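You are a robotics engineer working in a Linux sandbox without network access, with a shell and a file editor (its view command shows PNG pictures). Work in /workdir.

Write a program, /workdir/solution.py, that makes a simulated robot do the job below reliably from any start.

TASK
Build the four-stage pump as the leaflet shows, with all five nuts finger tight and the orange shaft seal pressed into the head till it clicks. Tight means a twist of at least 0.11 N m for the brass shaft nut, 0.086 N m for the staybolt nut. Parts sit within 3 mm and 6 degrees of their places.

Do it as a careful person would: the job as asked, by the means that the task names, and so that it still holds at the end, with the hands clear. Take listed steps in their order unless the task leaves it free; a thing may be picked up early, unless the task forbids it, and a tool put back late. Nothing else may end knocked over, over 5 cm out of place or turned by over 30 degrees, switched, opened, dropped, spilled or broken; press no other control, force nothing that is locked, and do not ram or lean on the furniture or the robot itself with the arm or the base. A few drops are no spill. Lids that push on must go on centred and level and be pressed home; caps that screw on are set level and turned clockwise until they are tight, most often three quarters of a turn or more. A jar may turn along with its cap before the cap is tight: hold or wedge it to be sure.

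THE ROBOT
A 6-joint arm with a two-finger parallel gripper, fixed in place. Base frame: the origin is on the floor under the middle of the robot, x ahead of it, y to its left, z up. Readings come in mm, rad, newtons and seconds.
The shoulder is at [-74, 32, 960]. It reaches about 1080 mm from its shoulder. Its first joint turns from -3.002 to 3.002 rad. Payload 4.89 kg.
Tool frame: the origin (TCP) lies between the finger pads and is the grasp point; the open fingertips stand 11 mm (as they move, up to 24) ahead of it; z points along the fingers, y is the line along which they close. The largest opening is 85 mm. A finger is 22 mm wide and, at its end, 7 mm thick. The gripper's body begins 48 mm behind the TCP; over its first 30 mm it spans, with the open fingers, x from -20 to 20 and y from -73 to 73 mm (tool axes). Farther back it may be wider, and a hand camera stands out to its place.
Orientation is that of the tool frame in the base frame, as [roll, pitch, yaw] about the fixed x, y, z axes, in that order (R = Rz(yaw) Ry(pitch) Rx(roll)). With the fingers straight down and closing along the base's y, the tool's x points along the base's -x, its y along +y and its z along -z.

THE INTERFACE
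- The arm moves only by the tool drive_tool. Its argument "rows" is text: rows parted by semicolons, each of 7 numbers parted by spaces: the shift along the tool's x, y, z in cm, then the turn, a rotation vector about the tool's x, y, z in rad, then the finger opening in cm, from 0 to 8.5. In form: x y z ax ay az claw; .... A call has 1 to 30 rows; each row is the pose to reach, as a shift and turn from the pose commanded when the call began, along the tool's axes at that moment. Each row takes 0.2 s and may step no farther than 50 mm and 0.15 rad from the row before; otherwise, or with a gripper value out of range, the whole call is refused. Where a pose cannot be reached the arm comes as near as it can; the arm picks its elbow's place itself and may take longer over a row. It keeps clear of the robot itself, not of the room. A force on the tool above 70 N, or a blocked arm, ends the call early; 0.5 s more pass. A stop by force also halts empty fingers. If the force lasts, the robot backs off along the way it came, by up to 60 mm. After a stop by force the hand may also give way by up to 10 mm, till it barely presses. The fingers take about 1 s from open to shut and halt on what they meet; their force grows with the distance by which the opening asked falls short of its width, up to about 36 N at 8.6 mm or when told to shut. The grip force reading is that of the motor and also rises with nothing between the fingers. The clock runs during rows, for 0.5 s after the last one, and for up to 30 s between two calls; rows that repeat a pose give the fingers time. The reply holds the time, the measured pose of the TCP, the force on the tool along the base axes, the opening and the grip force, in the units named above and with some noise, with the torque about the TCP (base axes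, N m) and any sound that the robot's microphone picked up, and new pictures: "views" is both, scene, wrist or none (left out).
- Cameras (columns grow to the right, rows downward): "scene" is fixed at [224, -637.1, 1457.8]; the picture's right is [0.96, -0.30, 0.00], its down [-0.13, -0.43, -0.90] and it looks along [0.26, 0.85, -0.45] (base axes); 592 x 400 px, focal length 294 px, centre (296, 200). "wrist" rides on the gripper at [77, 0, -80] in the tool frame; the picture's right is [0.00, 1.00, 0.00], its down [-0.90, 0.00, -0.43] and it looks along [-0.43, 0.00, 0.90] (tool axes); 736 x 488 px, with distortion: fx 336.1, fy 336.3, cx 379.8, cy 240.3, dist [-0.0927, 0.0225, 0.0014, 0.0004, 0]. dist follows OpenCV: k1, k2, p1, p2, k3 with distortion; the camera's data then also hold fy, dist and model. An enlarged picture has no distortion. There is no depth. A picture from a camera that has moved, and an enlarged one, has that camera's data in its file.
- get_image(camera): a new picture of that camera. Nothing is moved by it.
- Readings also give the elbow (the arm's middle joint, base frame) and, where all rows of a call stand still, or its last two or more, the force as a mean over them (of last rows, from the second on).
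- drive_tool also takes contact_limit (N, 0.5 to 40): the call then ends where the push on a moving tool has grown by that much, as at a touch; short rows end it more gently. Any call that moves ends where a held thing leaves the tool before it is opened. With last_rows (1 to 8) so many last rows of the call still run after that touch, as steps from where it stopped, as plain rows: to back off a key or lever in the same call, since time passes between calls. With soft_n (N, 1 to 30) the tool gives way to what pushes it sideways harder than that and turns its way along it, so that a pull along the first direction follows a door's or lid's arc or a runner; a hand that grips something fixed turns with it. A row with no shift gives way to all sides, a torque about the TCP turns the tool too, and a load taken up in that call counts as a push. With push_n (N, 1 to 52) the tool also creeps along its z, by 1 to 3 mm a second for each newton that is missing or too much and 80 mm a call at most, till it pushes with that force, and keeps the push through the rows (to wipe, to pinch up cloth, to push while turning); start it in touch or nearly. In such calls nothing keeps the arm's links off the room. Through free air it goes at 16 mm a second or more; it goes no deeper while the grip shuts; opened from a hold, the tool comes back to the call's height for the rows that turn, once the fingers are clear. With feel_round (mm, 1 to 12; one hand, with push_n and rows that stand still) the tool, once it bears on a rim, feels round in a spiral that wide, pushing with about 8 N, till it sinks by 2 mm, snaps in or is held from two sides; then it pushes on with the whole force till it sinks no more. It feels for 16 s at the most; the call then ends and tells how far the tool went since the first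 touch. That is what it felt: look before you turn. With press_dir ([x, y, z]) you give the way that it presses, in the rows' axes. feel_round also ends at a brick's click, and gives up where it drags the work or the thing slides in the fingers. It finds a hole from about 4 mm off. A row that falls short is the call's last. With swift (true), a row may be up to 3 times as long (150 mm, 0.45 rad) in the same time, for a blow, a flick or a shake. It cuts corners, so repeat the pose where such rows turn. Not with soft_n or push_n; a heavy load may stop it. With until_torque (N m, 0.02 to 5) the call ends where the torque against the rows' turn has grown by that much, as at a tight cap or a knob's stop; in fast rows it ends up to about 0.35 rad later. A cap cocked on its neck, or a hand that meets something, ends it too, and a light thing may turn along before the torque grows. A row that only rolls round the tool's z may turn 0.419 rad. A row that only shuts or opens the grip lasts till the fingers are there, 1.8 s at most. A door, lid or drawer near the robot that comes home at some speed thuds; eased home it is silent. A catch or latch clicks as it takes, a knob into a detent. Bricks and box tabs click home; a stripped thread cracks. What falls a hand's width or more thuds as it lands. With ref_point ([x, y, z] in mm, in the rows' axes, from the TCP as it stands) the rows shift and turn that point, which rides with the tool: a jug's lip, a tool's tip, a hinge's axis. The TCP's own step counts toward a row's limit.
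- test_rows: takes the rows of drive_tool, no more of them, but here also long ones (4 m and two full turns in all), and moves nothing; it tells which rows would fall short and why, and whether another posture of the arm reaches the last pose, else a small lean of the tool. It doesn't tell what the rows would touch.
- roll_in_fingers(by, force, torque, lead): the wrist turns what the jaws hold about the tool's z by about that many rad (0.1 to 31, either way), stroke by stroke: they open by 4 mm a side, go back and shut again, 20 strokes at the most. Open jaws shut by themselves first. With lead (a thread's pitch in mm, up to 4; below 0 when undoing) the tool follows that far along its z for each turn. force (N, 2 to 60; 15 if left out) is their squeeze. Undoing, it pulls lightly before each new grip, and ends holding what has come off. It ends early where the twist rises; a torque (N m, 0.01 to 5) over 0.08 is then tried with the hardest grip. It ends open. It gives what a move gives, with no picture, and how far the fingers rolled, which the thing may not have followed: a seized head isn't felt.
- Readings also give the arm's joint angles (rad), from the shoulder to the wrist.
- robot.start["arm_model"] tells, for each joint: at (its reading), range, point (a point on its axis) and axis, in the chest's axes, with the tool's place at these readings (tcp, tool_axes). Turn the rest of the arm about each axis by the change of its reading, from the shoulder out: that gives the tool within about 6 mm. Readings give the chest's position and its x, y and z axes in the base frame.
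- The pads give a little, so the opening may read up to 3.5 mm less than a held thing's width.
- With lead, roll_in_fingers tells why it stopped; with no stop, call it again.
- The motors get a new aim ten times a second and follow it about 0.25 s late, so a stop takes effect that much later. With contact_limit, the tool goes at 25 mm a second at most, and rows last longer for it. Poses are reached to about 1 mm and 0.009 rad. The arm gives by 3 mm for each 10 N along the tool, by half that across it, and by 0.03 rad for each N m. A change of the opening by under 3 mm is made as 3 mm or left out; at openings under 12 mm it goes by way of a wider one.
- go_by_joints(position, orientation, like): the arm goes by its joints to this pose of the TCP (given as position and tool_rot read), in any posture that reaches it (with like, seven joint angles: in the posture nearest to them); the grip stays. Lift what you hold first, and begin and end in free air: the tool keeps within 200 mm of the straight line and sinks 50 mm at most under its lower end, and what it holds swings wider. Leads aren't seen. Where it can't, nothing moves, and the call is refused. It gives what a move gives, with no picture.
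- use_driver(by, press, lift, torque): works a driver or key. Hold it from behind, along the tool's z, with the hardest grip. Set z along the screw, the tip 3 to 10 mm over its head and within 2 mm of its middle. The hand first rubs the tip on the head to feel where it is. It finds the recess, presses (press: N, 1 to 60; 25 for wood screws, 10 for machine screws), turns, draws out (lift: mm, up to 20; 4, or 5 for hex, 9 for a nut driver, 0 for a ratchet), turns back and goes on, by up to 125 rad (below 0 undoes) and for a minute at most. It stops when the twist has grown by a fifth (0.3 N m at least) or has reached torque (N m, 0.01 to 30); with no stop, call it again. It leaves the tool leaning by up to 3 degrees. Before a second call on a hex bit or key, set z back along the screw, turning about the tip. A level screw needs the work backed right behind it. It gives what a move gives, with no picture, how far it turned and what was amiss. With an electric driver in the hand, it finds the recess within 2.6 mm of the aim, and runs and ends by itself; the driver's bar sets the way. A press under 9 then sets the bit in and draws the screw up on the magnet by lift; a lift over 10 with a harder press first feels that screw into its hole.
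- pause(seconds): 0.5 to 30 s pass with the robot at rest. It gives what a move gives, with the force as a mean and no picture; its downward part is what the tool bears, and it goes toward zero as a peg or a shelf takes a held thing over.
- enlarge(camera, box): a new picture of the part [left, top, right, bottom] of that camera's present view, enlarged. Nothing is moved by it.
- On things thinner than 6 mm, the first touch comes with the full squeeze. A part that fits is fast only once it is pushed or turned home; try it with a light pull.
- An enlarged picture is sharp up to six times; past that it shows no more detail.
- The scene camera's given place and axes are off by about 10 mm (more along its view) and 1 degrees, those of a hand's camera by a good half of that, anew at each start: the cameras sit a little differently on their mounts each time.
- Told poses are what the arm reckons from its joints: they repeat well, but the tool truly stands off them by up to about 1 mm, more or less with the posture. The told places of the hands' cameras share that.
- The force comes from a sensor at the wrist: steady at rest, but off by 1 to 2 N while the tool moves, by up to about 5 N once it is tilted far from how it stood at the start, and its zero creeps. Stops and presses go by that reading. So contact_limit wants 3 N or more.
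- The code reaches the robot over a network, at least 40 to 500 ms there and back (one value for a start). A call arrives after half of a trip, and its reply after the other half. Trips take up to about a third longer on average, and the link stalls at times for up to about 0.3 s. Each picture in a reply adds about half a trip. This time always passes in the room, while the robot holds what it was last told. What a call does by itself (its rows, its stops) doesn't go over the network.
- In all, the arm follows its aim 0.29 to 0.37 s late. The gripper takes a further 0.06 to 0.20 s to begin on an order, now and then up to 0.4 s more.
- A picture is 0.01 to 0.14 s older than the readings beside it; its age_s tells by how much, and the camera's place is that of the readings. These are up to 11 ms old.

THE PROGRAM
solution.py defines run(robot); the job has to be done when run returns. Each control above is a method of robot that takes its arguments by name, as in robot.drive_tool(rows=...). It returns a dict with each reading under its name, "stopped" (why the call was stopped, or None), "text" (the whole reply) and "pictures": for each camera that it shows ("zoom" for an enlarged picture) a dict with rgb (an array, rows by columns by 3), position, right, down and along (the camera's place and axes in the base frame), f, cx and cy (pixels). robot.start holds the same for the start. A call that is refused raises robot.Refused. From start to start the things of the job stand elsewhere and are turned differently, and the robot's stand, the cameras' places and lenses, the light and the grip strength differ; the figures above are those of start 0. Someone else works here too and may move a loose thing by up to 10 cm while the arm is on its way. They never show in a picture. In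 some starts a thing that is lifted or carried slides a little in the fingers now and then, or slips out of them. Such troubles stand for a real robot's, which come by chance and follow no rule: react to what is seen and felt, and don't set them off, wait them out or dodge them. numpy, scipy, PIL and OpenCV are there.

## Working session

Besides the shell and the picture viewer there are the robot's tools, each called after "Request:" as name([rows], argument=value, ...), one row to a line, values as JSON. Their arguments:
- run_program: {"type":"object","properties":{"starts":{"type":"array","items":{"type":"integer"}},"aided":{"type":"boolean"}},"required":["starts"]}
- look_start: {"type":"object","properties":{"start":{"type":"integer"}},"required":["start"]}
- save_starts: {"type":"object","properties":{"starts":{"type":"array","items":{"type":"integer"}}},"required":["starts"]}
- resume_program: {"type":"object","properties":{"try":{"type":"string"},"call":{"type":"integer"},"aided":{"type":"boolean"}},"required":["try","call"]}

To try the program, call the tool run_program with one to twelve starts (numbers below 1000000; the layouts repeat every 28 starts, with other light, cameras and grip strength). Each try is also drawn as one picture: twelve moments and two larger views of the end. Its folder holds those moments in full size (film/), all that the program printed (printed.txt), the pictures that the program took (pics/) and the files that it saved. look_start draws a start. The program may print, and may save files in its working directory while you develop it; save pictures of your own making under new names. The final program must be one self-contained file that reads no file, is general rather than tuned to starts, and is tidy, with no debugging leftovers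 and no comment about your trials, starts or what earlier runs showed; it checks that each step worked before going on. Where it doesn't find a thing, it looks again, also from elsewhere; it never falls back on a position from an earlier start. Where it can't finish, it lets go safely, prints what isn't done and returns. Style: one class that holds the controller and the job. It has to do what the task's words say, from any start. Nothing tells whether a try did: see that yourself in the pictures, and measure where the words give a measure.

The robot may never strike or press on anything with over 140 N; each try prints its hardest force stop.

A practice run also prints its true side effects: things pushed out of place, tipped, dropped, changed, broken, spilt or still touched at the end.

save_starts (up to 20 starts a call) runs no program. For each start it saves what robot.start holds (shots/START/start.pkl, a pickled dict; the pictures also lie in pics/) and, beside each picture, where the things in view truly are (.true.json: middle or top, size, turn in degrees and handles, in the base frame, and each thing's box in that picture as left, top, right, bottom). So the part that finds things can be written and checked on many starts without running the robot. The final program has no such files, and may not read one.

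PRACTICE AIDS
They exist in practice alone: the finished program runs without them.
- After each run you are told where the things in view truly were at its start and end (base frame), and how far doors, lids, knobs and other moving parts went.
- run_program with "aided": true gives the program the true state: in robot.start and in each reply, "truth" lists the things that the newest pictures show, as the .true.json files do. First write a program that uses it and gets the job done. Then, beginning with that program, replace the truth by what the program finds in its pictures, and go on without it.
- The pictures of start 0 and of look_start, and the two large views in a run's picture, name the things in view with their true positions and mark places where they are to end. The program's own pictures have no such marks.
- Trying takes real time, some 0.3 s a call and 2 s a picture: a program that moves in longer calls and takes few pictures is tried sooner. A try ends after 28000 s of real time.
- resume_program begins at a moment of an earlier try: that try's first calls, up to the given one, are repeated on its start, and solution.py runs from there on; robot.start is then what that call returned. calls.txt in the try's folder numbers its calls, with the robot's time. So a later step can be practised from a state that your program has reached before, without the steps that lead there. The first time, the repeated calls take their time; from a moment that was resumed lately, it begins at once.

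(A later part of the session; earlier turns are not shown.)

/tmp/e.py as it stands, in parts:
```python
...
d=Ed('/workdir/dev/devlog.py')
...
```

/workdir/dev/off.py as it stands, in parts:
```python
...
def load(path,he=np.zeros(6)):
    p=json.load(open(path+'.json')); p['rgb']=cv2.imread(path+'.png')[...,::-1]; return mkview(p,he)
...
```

Request:
run_program(starts=[6,21,63,75,89], aided=true)

```text
start 6: the program ran to its end; ended at 1377 s after 674 calls; force stops 0; side effects: none; picture: runs/048_start6/film.png
truly, at the start (base frame, mm): stage chamber middle [76.0, 770.0, 753.0], turned -117.0 degrees; stage impeller middle [668.0, 236.0, 746.0], turned 157.0 degrees; stage chamber middle [396.0, 942.0, 753.0], turned -3.0 degrees; stage impeller middle [343.0, 447.0, 746.0], turned 103.0 degrees; spacer sleeve middle [526.0, 648.0, 745.0], turned 121.0 degrees; stage chamber middle [329.0, 827.0, 753.0], turned -49.0 degrees; stage impeller middle [783.0, 371.0, 746.0], turned 22.0 degrees; spacer sleeve middle [410.0, 748.0, 745.0], turned 145.0 degrees; stage chamber middle [253.0, 652.0, 753.0], turned -108.0 degrees; stage impeller middle [537.0, 360.0, 746.0], turned 8.0 degrees; outer jacket middle [99.0, 911.0, 786.0], turned 43.0 degrees; pump head middle [840.0, 253.0, 752.0], turned -62.0 degrees; brass shaft nut middle [295.0, 560.0, 745.0], turned -173.0 degrees; orange shaft seal middle [473.0, 701.0, 745.0], turned -47.0 degrees; staybolt nut middle [558.0, 758.0, 745.0], turned 162.0 degrees; staybolt nut middle [609.0, 300.0, 745.0], turned 48.0 degrees
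truly, at the end (base frame, mm): stage chamber middle [435.0, 576.0, 818.0], turned -150.0 degrees; spacer sleeve middle [520.0, 436.0, 751.0], turned -47.0 degrees; stage chamber middle [396.0, 942.0, 753.0], turned -3.0 degrees; stage chamber middle [435.0, 576.0, 840.0], turned -66.0 degrees; stage impeller middle [435.0, 576.0, 840.0], turned 75.0 degrees; stage chamber middle [435.0, 576.0, 796.0], turned -132.0 degrees; stage impeller middle [528.0, 528.0, 752.0], turned 86.0 degrees; outer jacket middle [99.0, 911.0, 786.0], turned 43.0 degrees; brass shaft nut middle [614.0, 353.0, 749.0], turned 131.0 degrees; orange shaft seal middle [576.0, 408.0, 752.0], turned -52.0 degrees; staybolt nut middle [558.0, 758.0, 745.0], turned 162.0 degrees; staybolt nut middle [609.0, 300.0, 745.0], turned 48.0 degrees; staybolt nut middle [651.0, 459.0, 745.0], turned 28.0 degrees; staybolt nut middle [585.0, 673.0, 745.0], turned -51.0 degrees; leaflet middle [781.0, 760.0, 873.0], turned -47.0 degrees
sleeve tilt 90; shaft nut tilt 90; IMPELLERS +0 +1 +0
Stopped: checked. Not done: sleeve, chamber, impeller, shaft nut, jacket, head, staybolt nut, staybolt nut, staybolt nut, staybolt nut, seal.
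['0:the arm was stopped on its way', '1:the impeller slipped out of the fingers', '1:the impeller slipped out of the fingers', "1:the impeller isn't on the pump", '3:the chamber slipped out of the fingers', '7:the grip missed the impeller']

start 21: the program ran to its end; ended at 507 s after 262 calls; force stops 0; side effects: none; picture: runs/048_start21/film.png
truly, at the start (base frame, mm): stage chamber middle [592.0, 58.0, 753.0], turned 129.0 degrees; stage impeller middle [548.0, -262.0, 746.0], turned 47.0 degrees; spacer sleeve middle [755.0, 21.0, 745.0], turned 25.0 degrees; stage chamber middle [626.0, 171.0, 753.0], turned -85.0 degrees; stage impeller middle [678.0, -577.0, 746.0], turned -170.0 degrees; spacer sleeve middle [338.0, -90.0, 745.0], turned -3.0 degrees; stage chamber middle [469.0, 103.0, 753.0], turned 87.0 degrees; stage impeller middle [647.0, -97.0, 746.0], turned 143.0 degrees; spacer sleeve middle [815.0, 194.0, 745.0], turned 162.0 degrees; stage chamber middle [359.0, 114.0, 753.0], turned 137.0 degrees; stage impeller middle [406.0, -561.0, 746.0], turned -25.0 degrees; outer jacket middle [539.0, 402.0, 786.0], turned 101.0 degrees; pump head middle [678.0, -271.0, 752.0], turned 140.0 degrees; orange shaft seal middle [346.0, -139.0, 745.0], turned -125.0 degrees; staybolt nut middle [423.0, -426.0, 745.0], turned 147.0 degrees; staybolt nut middle [443.0, -336.0, 745.0], turned -65.0 degrees
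truly, at the end (base frame, mm): stage chamber middle [515.0, -100.0, 818.0], turned 140.0 degrees; spacer sleeve middle [626.0, 291.0, 751.0], turned -63.0 degrees; stage chamber middle [515.0, -100.0, 796.0], turned -86.0 degrees; stage impeller middle [678.0, -577.0, 746.0], turned -170.0 degrees; stage chamber middle [515.0, -100.0, 840.0], turned 86.0 degrees; stage chamber middle [359.0, 114.0, 753.0], turned 137.0 degrees; stage impeller middle [515.0, -100.0, 840.0], turned 32.0 degrees; pump head middle [678.0, -271.0, 752.0], turned 140.0 degrees; brass shaft nut middle [481.0, 244.0, 749.0], turned -60.0 degrees; orange shaft seal middle [346.0, -139.0, 745.0], turned -125.0 degrees; staybolt nut middle [423.0, -426.0, 745.0], turned 147.0 degrees; staybolt nut middle [443.0, -336.0, 745.0], turned -65.0 degrees; staybolt nut middle [671.0, -380.0, 745.0], turned 105.0 degrees; staybolt nut middle [608.0, -367.0, 745.0], turned -133.0 degrees; leaflet middle [910.0, -52.0, 873.0], turned -87.0 degrees
sleeve tilt 90; shaft nut tilt 90; seal the arm was stopped on its way
staybolt nut tilt 180; 
IMPELLERS +0 -1 +2
Stopped: checked. Not done: sleeve, chamber, impeller, shaft nut, jacket, head, staybolt nut, staybolt nut, staybolt nut, staybolt nut, seal.
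[]

start 63: the program ran to its end; ended at 700 s after 433 calls; force stops 0; side effects: none; picture: runs/048_start63/film.png
truly, at the start (base frame, mm): stage chamber middle [618.0, -370.0, 753.0], turned 173.0 degrees; stage impeller middle [279.0, -326.0, 746.0], turned 159.0 degrees; spacer sleeve middle [303.0, -494.0, 745.0], turned 157.0 degrees; stage chamber middle [548.0, -112.0, 753.0], turned -109.0 degrees; stage impeller middle [387.0, -551.0, 746.0], turned -43.0 degrees; spacer sleeve middle [279.0, -120.0, 745.0], turned 2.0 degrees; stage chamber middle [502.0, -241.0, 753.0], turned 13.0 degrees; stage impeller middle [296.0, -231.0, 746.0], turned 151.0 degrees; stage chamber middle [370.0, -118.0, 753.0], turned -72.0 degrees; stage impeller middle [487.0, -696.0, 746.0], turned -16.0 degrees; outer jacket middle [475.0, 10.0, 786.0], turned 173.0 degrees; pump head middle [553.0, -543.0, 752.0], turned 52.0 degrees; brass shaft nut middle [610.0, 54.0, 745.0], turned -88.0 degrees; orange shaft seal middle [256.0, -486.0, 745.0], turned -177.0 degrees; staybolt nut middle [524.0, -796.0, 745.0], turned 35.0 degrees; staybolt nut middle [338.0, -794.0, 745.0], turned 16.0 degrees
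truly, at the end (base frame, mm): stage chamber middle [415.0, -400.0, 796.0], turned -138.0 degrees; stage chamber middle [416.0, -401.0, 840.0], turned -79.0 degrees; stage chamber middle [416.0, -401.0, 818.0], turned 52.0 degrees; stage impeller middle [296.0, -231.0, 746.0], turned 151.0 degrees; spacer sleeve middle [548.0, -111.0, 750.0], turned -133.0 degrees; stage chamber middle [370.0, -118.0, 753.0], turned -72.0 degrees; stage impeller middle [415.0, -400.0, 840.0], turned 27.0 degrees; outer jacket middle [475.0, 10.0, 786.0], turned 173.0 degrees; pump head middle [553.0, -543.0, 752.0], turned 52.0 degrees; brass shaft nut middle [597.0, 43.0, 749.0], turned -85.0 degrees; orange shaft seal middle [470.0, 120.0, 752.0], turned -73.0 degrees; staybolt nut middle [524.0, -796.0, 745.0], turned 35.0 degrees; staybolt nut middle [246.0, -614.0, 745.0], turned -82.0 degrees; staybolt nut middle [330.0, -602.0, 748.0], turned 25.0 degrees; leaflet middle [804.0, -402.0, 873.0], turned -97.0 degrees
sleeve the sleeve slipped out of the fingers
shaft nut tilt 90; seal tilt 90; IMPELLERS +0 +0 -3
Stopped: checked. Not done: sleeve, chamber, impeller, shaft nut, jacket, head, staybolt nut, staybolt nut, staybolt nut, staybolt nut, seal.
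['0:the arm was stopped on its way']

start 75: the program ran to its end; ended at 439 s after 321 calls; force stops 0; side effects: none; picture: runs/048_start75/film.png
truly, at the start (base frame, mm): stage chamber middle [794.0, -545.0, 753.0], turned -102.0 degrees; stage impeller middle [387.0, -483.0, 746.0], turned -146.0 degrees; spacer sleeve middle [670.0, -309.0, 745.0], turned -138.0 degrees; stage chamber middle [930.0, -423.0, 753.0], turned 112.0 degrees; stage impeller middle [465.0, -419.0, 746.0], turned 4.0 degrees; spacer sleeve middle [650.0, -218.0, 745.0], turned -16.0 degrees; stage chamber middle [689.0, -453.0, 753.0], turned 114.0 degrees; stage impeller middle [309.0, -848.0, 746.0], turned 116.0 degrees; spacer sleeve middle [709.0, -184.0, 745.0], turned -116.0 degrees; stage chamber middle [570.0, -367.0, 753.0], turned -35.0 degrees; stage impeller middle [298.0, -616.0, 746.0], turned -51.0 degrees; outer jacket middle [975.0, -223.0, 786.0], turned -144.0 degrees; pump head middle [649.0, -668.0, 752.0], turned 64.0 degrees; orange shaft seal middle [482.0, -759.0, 745.0], turned -106.0 degrees; staybolt nut middle [448.0, -603.0, 745.0], turned -83.0 degrees; staybolt nut middle [407.0, -739.0, 745.0], turned -146.0 degrees
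truly, at the end (base frame, mm): stage chamber middle [541.0, -541.0, 840.0], turned -87.0 degrees; spacer sleeve middle [643.0, -287.0, 751.0], turned -116.0 degrees; stage chamber middle [930.0, -423.0, 753.0], turned 112.0 degrees; stage chamber middle [541.0, -541.0, 818.0], turned 119.0 degrees; stage impeller middle [309.0, -848.0, 746.0], turned 116.0 degrees; stage chamber middle [541.0, -541.0, 796.0], turned -54.0 degrees; stage impeller middle [541.0, -541.0, 840.0], turned -18.0 degrees; outer jacket middle [975.0, -223.0, 786.0], turned -144.0 degrees; pump head middle [649.0, -668.0, 752.0], turned 64.0 degrees; orange shaft seal middle [482.0, -759.0, 745.0], turned -106.0 degrees; staybolt nut middle [448.0, -603.0, 745.0], turned -83.0 degrees; staybolt nut middle [407.0, -739.0, 745.0], turned -146.0 degrees; staybolt nut middle [148.0, -743.0, 745.0], turned -150.0 degrees; staybolt nut middle [317.0, -696.0, 745.0], turned -125.0 degrees; leaflet middle [796.0, -801.0, 873.0], turned -138.0 degrees
sleeve tilt 90; IMPELLERS +0 +1 -3
Stopped: checked. Not done: sleeve, chamber, impeller, shaft nut, jacket, head, staybolt nut, staybolt nut, staybolt nut, staybolt nut, seal.
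['0:the arm was stopped on its way']

start 89: the program ran to its end; ended at 484 s after 333 calls; force stops 0; side effects: none; picture: runs/048_start89/film.png
truly, at the start (base frame, mm): stage chamber middle [383.0, 485.0, 753.0], turned 89.0 degrees; stage impeller middle [495.0, 366.0, 746.0], turned 52.0 degrees; stage chamber middle [523.0, 815.0, 753.0], turned -133.0 degrees; stage impeller middle [998.0, 247.0, 746.0], turned 53.0 degrees; stage chamber middle [476.0, 662.0, 753.0], turned 134.0 degrees; stage impeller middle [903.0, 340.0, 746.0], turned -130.0 degrees; stage chamber middle [662.0, 653.0, 753.0], turned -167.0 degrees; stage impeller middle [692.0, 456.0, 746.0], turned 133.0 degrees; outer jacket middle [343.0, 852.0, 786.0], turned -103.0 degrees; pump head middle [832.0, 477.0, 752.0], turned 64.0 degrees; brass shaft nut middle [468.0, 869.0, 745.0], turned -19.0 degrees; orange shaft seal middle [862.0, 180.0, 745.0], turned -88.0 degrees; staybolt nut middle [864.0, 247.0, 745.0], turned -165.0 degrees; staybolt nut middle [713.0, 560.0, 745.0], turned 152.0 degrees; staybolt nut middle [729.0, 298.0, 745.0], turned 71.0 degrees; staybolt nut middle [632.0, 336.0, 745.0], turned -139.0 degrees
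truly, at the end (base frame, mm): stage chamber middle [576.0, 506.0, 796.0], turned 102.0 degrees; stage chamber middle [523.0, 815.0, 753.0], turned -133.0 degrees; stage impeller middle [998.0, 247.0, 746.0], turned 53.0 degrees; spacer sleeve middle [384.0, 752.0, 745.0], turned -108.0 degrees; stage chamber middle [577.0, 506.0, 818.0], turned 130.0 degrees; stage impeller middle [576.0, 506.0, 840.0], turned -108.0 degrees; stage chamber middle [577.0, 506.0, 840.0], turned -162.0 degrees; outer jacket middle [343.0, 852.0, 786.0], turned -103.0 degrees; pump head middle [832.0, 477.0, 752.0], turned 64.0 degrees; brass shaft nut middle [468.0, 869.0, 745.0], turned -19.0 degrees; orange shaft seal middle [659.0, 271.0, 752.0], turned -66.0 degrees; staybolt nut middle [864.0, 247.0, 745.0], turned -165.0 degrees; staybolt nut middle [713.0, 560.0, 745.0], turned 152.0 degrees; staybolt nut middle [729.0, 298.0, 745.0], turned 71.0 degrees; staybolt nut middle [632.0, 336.0, 745.0], turned -139.0 degrees; leaflet middle [753.0, 859.0, 873.0], turned -47.0 degrees
sleeve the grip missed the sleeve
shaft nut the fingers were stopped above the shaft nut
IMPELLERS -1 +0 -3
Stopped: checked. Not done: sleeve, chamber, impeller, shaft nut, jacket, head, staybolt nut, staybolt nut, staybolt nut, staybolt nut, seal.
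['0:the arm was stopped on its way']
```

```bash
cd /workdir && cp dev/final_044.py solution.py; mkdir -p out; python3 - <<'E'
import pickle,glob,cv2,numpy as np
rows=[]
for f in sorted(glob.glob('runs/048_start*/lying.pkl')):
    D={d['name']:d for d in pickle.load(open(f,'rb'))}; row=[]
    for n in ('sleeve','shaft nut','seal','staybolt nut'):
        if n not in D: row.append(np.zeros((160,240,3),np.uint8)); continue
        row.append(cv2.resize(D[n]['views'][2]['rgb'],(240,160),interpolation=cv2.INTER_AREA))
    rows.append(np.hstack(row))
cv2.imwrite('out/a.jpg',np.vstack(rows)[...,::-1])
E
```

```text
(no output)
```

View /workdir/out/a.jpg

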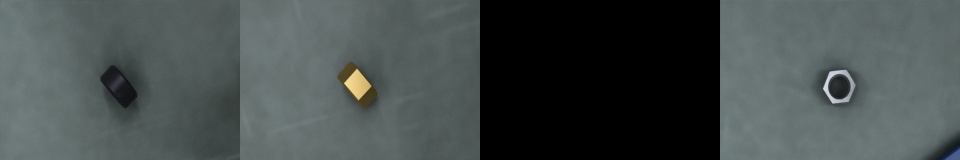

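```bash
cd /workdir; wc -l dev/pump.py; sed -n 1,330p dev/pump.py
```

```text
1016 dev/pump.py
"""Builds the four-stage pump. Lengths are in mm, angles in rad, poses in the base frame.

The hand camera is calibrated on the pump base, the loose parts are found by their edges, and each
is picked up, measured in the fingers, put on and checked. A part's place is the middle of its underside.
"""
from itertools import product
from types import SimpleNamespace as Record

import cv2
import numpy as np
from scipy.ndimage import maximum_filter, maximum_filter1d
from scipy.optimize import least_squares
from scipy.spatial.transform import Rotation

EYE = np.eye(3)
UP = EYE[2]


def turn(vector):
    return Rotation.from_rotvec(vector).as_matrix()


def turn_of(matrix):
    return Rotation.from_matrix(matrix).as_rotvec()


def wrap(angle, period=2 * np.pi):
    return (angle + period / 2) % period - period / 2


def upright(yaw, lean=0.0):
    """Tool pointing down, its camera on the side opposite to yaw; lean tips the fingers toward yaw."""
    return turn(UP * yaw) @ np.diag([-1.0, 1.0, -1.0]) @ turn([0, -lean, 0])


def yaw_of(rot):
    return np.arctan2(-rot[0, 1], rot[1, 1])


def apart(a, b):
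    return np.linalg.norm(a[..., :2] - b[..., :2], axis=-1)


def square(half, step, height=0.0):
    g = np.arange(-round(half / step), round(half / step) + 1) * step
    x, y = np.meshgrid(g, g)
    return np.stack([x, y, np.full(x.shape, height)], -1)


def ring(radius, height, count=36, at=(0, 0)):
    a = (np.arange(count) + 0.5) * 2 * np.pi / count
    return np.stack([np.cos(a), np.sin(a), 0 * a], 1) * radius + [*at, height]


def circle(radius, height, sign, count=36, at=(0, 0)):
    """Edge samples (point, way to the bright side); sign 1 is bright inside."""
    return np.hstack([ring(radius, height, count, at), ring(-sign, 0, count)])


def flats(apothems, height, sign, length, count, phase=0.0):
    """Edge samples on the sides of a polygon; at phase 0 the first side faces +y."""
    rows = []
    for k, apothem in enumerate(apothems):
        rot = turn(UP * (phase + 2 * np.pi * k / len(apothems)))
        rows += [[*rot @ [x, apothem, height], *-sign * rot[:, 1]] for x in np.linspace(-length / 2, length / 2, count)]
    return np.array(rows)


def part_kind(edges, radius, height, width, depth, early, cell, period=0.0, spin=0.175, offset=0.0, lead=0.0,
              channels=(0, 1, 2), light=(-9, 9), warmth=(-0.3, 0.3)):
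    """A kind of part.

    width: the opening that holds it; depth: the fingertips' height over its underside; offset: the grip's
    distance from its axis; early: how far above its seat the carrying ends; cell, spin: steps of the search
    in a picture; period: its symmetry; lead: its thread's pitch; light, warmth: its tint against the bench.
    """
    return Record(edges=np.vstack(edges), radius=radius, height=height, width=width, depth=depth, early=early, cell=cell,
                  period=period, yaws=np.arange(0, period, spin) if period else np.zeros(1), offset=offset, lead=lead,
                  channels=list(channels), light=light, warmth=warmth)


HEX = np.pi / 3
CORNERS = [(40, 40), (-40, 40), (40, -40), (-40, -40)]
SPIGOT = np.vstack([circle(38.35, 46.9, 1, 48), circle(35.5, 46.9, -1, 48)])
BASE = np.vstack([SPIGOT, *(circle(3.75, 153.5, 1, 16, at) for at in CORNERS), circle(3.2, 170.8, 1, 16),
                  flats([75.1, 80.1] * 2, 8.9, -1, 130, 14)])
BOSS = np.vstack([circle(19.1, 24.5, 1), circle(13.15, 24.5, -1)])
KINDS = {
    "head": part_kind([BOSS, flats([51.25] * 4, 10.8, 1, 80, 10), *(circle(6.25, 10.8, -1, 12, at) for at in CORNERS)],
                      radius=70, height=25, width=40, depth=14, early=0, cell=0.7, period=np.pi / 2, spin=0.03,
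                      channels=[2], warmth=(-9, -0.2)),
    "jacket": part_kind([circle(41.9, 91.1, 1, 48), circle(40.8, 91.1, -1, 48)],
                        radius=43, height=91, width=3.6, depth=75, early=17, cell=0.6, offset=41.8, warmth=(-0.5, 0.5)),
    "chamber": part_kind([circle(37.65, 24.4, 1, 48), circle(35.85, 24.4, -1, 48), circle(11.25, 3, -1)],
                         radius=38, height=25, width=76, depth=7, early=0, cell=0.7, warmth=(-0.5, 0.5)),
    "impeller": part_kind([flats([6.75] * 6, 11.7, -1, 6, 6, HEX / 2), circle(9.85, 11.7, 1), circle(28.25, 2.2, 1, 48)],
                          radius=29, height=12, width=56.7, depth=1, early=19, cell=0.6, period=HEX, warmth=(0.05, 9)),
    "seal": part_kind([circle(11.2, 10, 1), circle(5.7, 10, -1)],
                      radius=12, height=10, width=23.9, depth=3, early=5, cell=0.5, channels=[0], warmth=(0.6, 9)),
    "shaft nut": part_kind([flats([8.85] * 6, 11, 1, 8, 6), circle(7.0, 11, -1)],
                           radius=11, height=11, width=18.7, depth=2, early=10.4, cell=0.5, period=HEX, lead=1.75,
                           warmth=(0.18, 9)),
    "sleeve": part_kind([circle(9.5, 10, 1), circle(8.15, 10, -1)],
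                        radius=10.5, height=10, width=20.8, depth=2, early=0, cell=0.45, light=(-9, -0.2)),
    "staybolt nut": part_kind([flats([7.85] * 6, 9.6, 1, 7, 6), circle(6.05, 9.6, -1)],
                              radius=10, height=10, width=16.9, depth=2, early=8, cell=0.5, period=HEX, lead=1.5,
                              light=(-0.7, 9)),
}
STAGE = [("chamber", 43.5), ("impeller", 50), ("sleeve", 62)]
STEPS = ([(name, (0, 0, height + 22 * stage)) for stage in range(4) for name, height in STAGE][:-1]
         + [("shaft nut", (0, 0, 128)), ("jacket", (0, 0, 43.5)), ("head", (0, 0, 133))]
         + [("staybolt nut", (*CORNERS[k], 144)) for k in (0, 3, 1, 2)] + [("seal", (0, 0, 153))])
STATIONS = [(0, 30), (-340, 30), (340, 30), (-170, 150), (170, 150), (-170, -90), (170, -90),
            (-520, 150), (520, 150), (-520, -90), (520, -90)]
SHAFT_TOP = 171
IMPELLER_DRAG = 0.03  # the shaft nut turns the impellers clockwise within their play
ROLL_TORQUES = 0.12, 0.3, 0.4  # by round; a rolled nut holds about half of this
PROOF_TWISTS = 0.17, 0.16, 0.16, 0.16, 0.15, 0.14, 0.13  # by round; a weak grip is pried open by the higher ones
FULL_TWIST = 0.22
USUAL_BENCH = 740.0
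CAMERA_AT = np.array([77.0, 0.0, -80.0])
WRIST_BACK, WRIST_ASIDE, ARM_LINK, ARM_REACH = 242, 136, 408, 913
MAP_HALF, MAP_CELL = 900, 2


def fingertip(opening):
    """How far the fingertips stand ahead of the TCP."""
    return np.sqrt(57.15 ** 2 - (opening / 2 - 5.2) ** 2) - 32.2


def hand_outline(opening):
    """Points on the fingers, their links, the gripper's body and the camera, in tool axes."""
    tip, half = fingertip(opening), opening / 2
    levels = [(tip, 11, half, half + 7.5), (tip - 6, 11, half, half + 13.5), (tip - 34, 13, half, half + 15),
              (tip - 42, 15, half, half + 32), (-48, 19, 0, 55 + 0.22 * opening), (-68, 20, 0, 64 + 0.11 * opening)]
    points = [(x, side * y, z) for z, wide, inner, outer in levels for x in (-wide, 0, wide) for side in (-1, 1)
              for y in np.linspace(inner, outer, int((outer - inner) / 9) + 2)]
    points += [(x, y, -80) for x in (-54, -46, 70, 77, 84, 91, 98) for y in range(-14, 15, 7)] + [(98, 0, -100), (54, 0, -105)]
    return np.vstack([points, *(ring(39, z, 32) for z in (-92, -120, -150, -180))])


def gaps(points, blocks):
    """How far each point lies beside and above each block (x, y, yaw, half length, half width, rounding, top)."""
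    local = ((points[:, 0] + 1j * points[:, 1])[:, None] - blocks[:, 0] - 1j * blocks[:, 1]) * np.exp(-1j * blocks[:, 2])
    along, across = abs(local.real) - blocks[:, 3], abs(local.imag) - blocks[:, 4]
    beside = np.hypot(np.maximum(along, 0), np.maximum(across, 0)) + np.minimum(np.maximum(along, across), 0)
    return beside - blocks[:, 5], points[:, 2:] - blocks[:, 6]


def project(view, points):
    q = (points - view.at) @ view.axes
    return q[..., :2] / np.maximum(q[..., 2:], 1) * view.f + view.centre


def sample(image, pixels):
    """Picture values at these pixels, NaN outside."""
    flat = pixels.reshape(-1, 2).astype(np.float32)
    padded = np.resize(flat, (-(-len(flat) // 1024), 1024, 2))
    values = cv2.remap(image, padded, None, cv2.INTER_LINEAR, borderValue=(np.nan,) * 4)
    return values.reshape(-1, *image.shape[2:])[:len(flat)].reshape(pixels.shape[:-1] + image.shape[2:])


def in_channels(view, kind):
    return Record(**{**vars(view), "rgb": view.rgb[..., kind.channels]})


def edges_seen(view, kind, rot, place):
    """A kind's edges; for a dark part also its outline against the lighter ground, as seen from this camera."""
    if kind.light[1] > 0:
        return kind.edges
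    outline = circle(kind.radius, 1, -1, 48)
    outline[outline[:, 3:] @ rot.T @ (view.at - place) < 0, 2] = kind.height - 1
    return np.vstack([kind.edges, outline])


def brightness(view, place, blur):
    """Log brightness, blurred by so many mm at this place."""
    sigma = max(0.6, blur * view.f / max((place - view.at) @ view.axes[:, 2], 50))
    return np.log(cv2.GaussianBlur(view.rgb.mean(-1), (0, 0), sigma) + 12)


def match(view, edges, rot, centre, half, step, yaws=(0,)):
    """How well the edges fit for each shift in the model's plane: scores, places, yaws."""
    image = brightness(view, centre, 0.6 * step)
    n = round(half / step)
    scores = np.zeros((len(yaws), 2 * n + 1, 2 * n + 1), np.float32)
    for height in np.unique(edges[:, 2]):
        level = edges[edges[:, 2] == height]
        m = int(np.hypot(level[:, 0], level[:, 1]).max() / step) + 2
        flat = sample(image, project(view, square((n + m) * step, step, height) @ rot.T + centre))
        slope = np.dstack(np.gradient(flat)[::-1])
        slope = np.nan_to_num(slope / np.sqrt((slope ** 2).sum(-1, keepdims=True) + 0.05 ** 2))
        for k, yaw in enumerate(yaws):
            spin = turn(UP * yaw)[:2, :2]
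            cells = np.rint(level[:, :2] @ spin.T / step).astype(int) + m
            kernel = np.zeros((2 * m + 1, 2 * m + 1, 2), np.float32)
            np.add.at(kernel, (cells[:, 1], cells[:, 0]), level[:, 3:5] @ spin.T)
            scores[k] += cv2.matchTemplate(slope, kernel, cv2.TM_CCORR)
    return scores.max(0) / len(edges), square(n * step, step) @ rot.T + centre, np.asarray(yaws)[scores.argmax(0)]


def best_match(view, edges, starts, half, step, yaws=(0,)):
    """The best of match() over several (rot, centre) starts: score, rot, place."""
    best = (-1, None, None)
    for rot, centre in starts:
        scores, places, angles = match(view, edges, rot, centre, half, step, yaws)
        i = np.unravel_index(scores.argmax(), scores.shape)
        if scores[i] > best[0]:
            best = (scores[i], rot @ turn(UP * angles[i]), places[i])
    return best


def trace(view, edges, rot, place, span):
    """For each edge sample the sight ray (camera axes) of the picture's edge near it, and its weight."""
    points, normals = edges[:, :3] @ rot.T + place, edges[:, 3:] @ rot.T
    steps = np.linspace(-span, span, 21)
    gap = max(span / 5, 0.8 * np.linalg.norm(place - view.at) / view.f)
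    image = brightness(view, place, 0.6 * gap)
    ahead, behind = (sample(image, project(view, points[:, None] + normals[:, None] * (steps + side)[:, None]))
                     for side in (gap, -gap))
    rise = np.nan_to_num(ahead - behind)
    peaks = np.zeros(rise.shape, bool)
    peaks[:, 1:-1] = (rise[:, 1:-1] > rise[:, :-2]) & (rise[:, 1:-1] >= rise[:, 2:]) & (rise[:, 1:-1] > 0)
    merit = peaks * rise / np.hypot(rise, 0.15) * (1 - 0.6 * (steps / span) ** 2)
    rows, k = np.arange(len(edges)), np.clip(merit.argmax(1), 1, 19)
    a, b, c = (rise[rows, k + j] for j in (-1, 0, 1))
    shift = steps[k] + np.clip(0.5 * (c - a) / np.maximum(2 * b - a - c, 1e-6), -1, 1) * span / 10
    rays = (points + normals * shift[:, None] - view.at) @ view.axes
    return rays, np.maximum(merit[rows, k], 0)


def misfit(at, axes, edges, rot, place, rays):
    """Distances between the model's edges and the sight rays."""
    across = np.cross(np.cross(edges[:, 3:], UP) @ rot.T, rays @ axes.T)
    return ((edges[:, :3] @ rot.T + place - at) * across).sum(1) / np.linalg.norm(across, axis=1)


def softened(errors, weights, scale):
    return errors / scale / (1 + (errors / scale) ** 2) ** 0.35 * weights


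def refine(view, edges, rot, place, leeway, spans, axes=EYE):
    """Fit a pose to the picture; leeway is the expected error of its shifts along and turns about these axes."""
    leeway, x = np.array(leeway, float), np.zeros(6)

    def pose(x):
        return turn(axes @ (x[3:] * leeway[3:])) @ rot, place + axes @ (x[:3] * leeway[:3])

    def errors(x):
        return np.r_[softened(misfit(view.at, view.axes, edges, *pose(x), rays), weights, span / 5), x]

    for span in spans:
        rays, weights = trace(view, edges, *pose(x), span)
        weights = weights * np.sqrt(40 / len(edges))
        x = least_squares(errors, x, method="lm", max_nfev=150).x
    return trace(view, edges, *pose(x), spans[-1])[1].mean(), *pose(x)


def bore_turn(view, rot, place):
    """How far an impeller's hexagonal bore is turned from this pose, by the directions of its edges."""
    cells = square(8.4, 0.15, 11.7)
    down, right = np.gradient(sample(brightness(view, place, 0.15), project(view, cells @ rot.T + place)))
    slope, spoke = np.nan_to_num(right + 1j * down), cells[..., 0] + 1j * cells[..., 1]
    on_bore = (abs(abs(spoke) - 7.2) < 1.2) & (abs(np.cos(np.angle(slope) - np.angle(spoke))) > 0.8)
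    weights = on_bore * abs(slope) ** 2 / (abs(slope) ** 2 + 0.04 ** 2)
    return np.angle((weights * np.exp(6j * np.angle(slope))).sum()) / 6


def fit_part(view, kind, starts, half, yaws, leeway, axes=EYE):
    """Search for a part round these starts and fit its pose: score, rot, place."""
    view, edges = in_channels(view, kind), edges_seen(view, kind, *starts[0])
    score, rot, place = best_match(view, edges, starts, half, kind.cell, yaws)
    _, rot, place = refine(view, edges, rot, place, np.array(leeway) * [1, 1, 1, 1, 1, kind.period > 0], (1.0, 0.5), axes)
    if kind is KINDS["impeller"]:
        rot = rot @ turn(UP * bore_turn(view, rot, place))
    return score, rot, place


def tint_suits(view, kind, place):
    """Whether the thing at this place differs from its surroundings as this kind does."""
    inside = np.vstack([ring(share * min(kind.radius, 43), kind.height) for share in (0.6, 0.72, 0.85)])
    inside, around = (np.log(sample(view.rgb, project(view, points + place)) + 8)
                      for points in (inside, ring(kind.radius + 9, 0)))
    inside, around = (values[~np.isnan(values[:, 0])] for values in (inside, around))
    if not len(inside) or not len(around):
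        return False
    tint = inside - np.median(around, 0)
    light, warmth = np.median(tint.mean(1)), np.percentile(tint[:, 0] - tint[:, 2], 75)
    return kind.light[0] < light < kind.light[1] and kind.warmth[0] < warmth < kind.warmth[1]


def spot_parts(view, name, bench):
    """Places on the bench where the picture may show this kind of part, with their scores."""
    kind = KINDS[name]
    sight = view.axes @ np.r_[(np.array(view.rgb.shape[1::-1]) / 2 - view.centre) / view.f, 1]
    centre = view.at + sight * (bench + kind.height - view.at[2]) / sight[2] - kind.height * UP
    edges, yaws = (BOSS, (0,)) if name == "head" else (edges_seen(view, kind, EYE, centre), kind.yaws)
    scores, places, _ = match(in_channels(view, kind), edges, EYE, centre, 165, kind.cell, yaws)
    peaks = (scores == maximum_filter(scores, 31)) & (scores > (0.24 if name in ("sleeve", "jacket") else 0.4))
    return [(score, name, place) for score, place in zip(scores[peaks], places[peaks]) if tint_suits(view, kind, place)]


def ring_mean(image, inner, outer, step):
    distance = np.linalg.norm(square(outer, step), axis=-1)
    kernel = ((distance >= inner) & (distance <= outer)).astype(np.float32)
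    return cv2.filter2D(image, -1, kernel / kernel.sum())


def spot_base(view, bench):
    """The score and place of what looks most like a bright ring on a blue block."""
    places = square(650, 2) + [*(view.at + 500 * view.axes[:, 2])[:2], bench]
    rgb = np.nan_to_num(sample(view.rgb, project(view, places + 46 * UP)))
    blue = np.clip(((rgb[..., 2] - rgb[..., 0]) / (rgb.sum(-1) + 30) - 0.06) / 0.08, 0, 1)
    red = np.log(rgb[..., 0] + 20)
    ridge = np.tanh(np.maximum(cv2.GaussianBlur(red, (0, 0), 0.6) - cv2.medianBlur(red, 5), 0) / 0.15)
    scores = (ring_mean(blue, 14, 31, 2) * ring_mean(blue, 42, 50, 2)
              * (ring_mean(ridge, 35, 38.6, 2) - ring_mean(ridge, 24, 32, 2)))
    i = np.unravel_index(scores.argmax(), scores.shape)
    return scores[i], places[i]


def bare_patch(view, places, near):
    """Which of these map cells belong to the plain, unbroken surface that fills most of the near ones."""
    shade = np.log(sample(cv2.GaussianBlur(view.rgb, (0, 0), 1.0), project(view, places)) + 12)
    plain = np.hypot(*np.gradient(shade, axis=(0, 1))).max(-1) < 0.035
    labels = cv2.connectedComponents(cv2.erode(plain.astype(np.uint8), np.ones((3, 3), np.uint8)), connectivity=4)[1]
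    return labels == 1 + np.bincount(labels[near], minlength=2)[1:].argmax()


def distance_from(cells):
```

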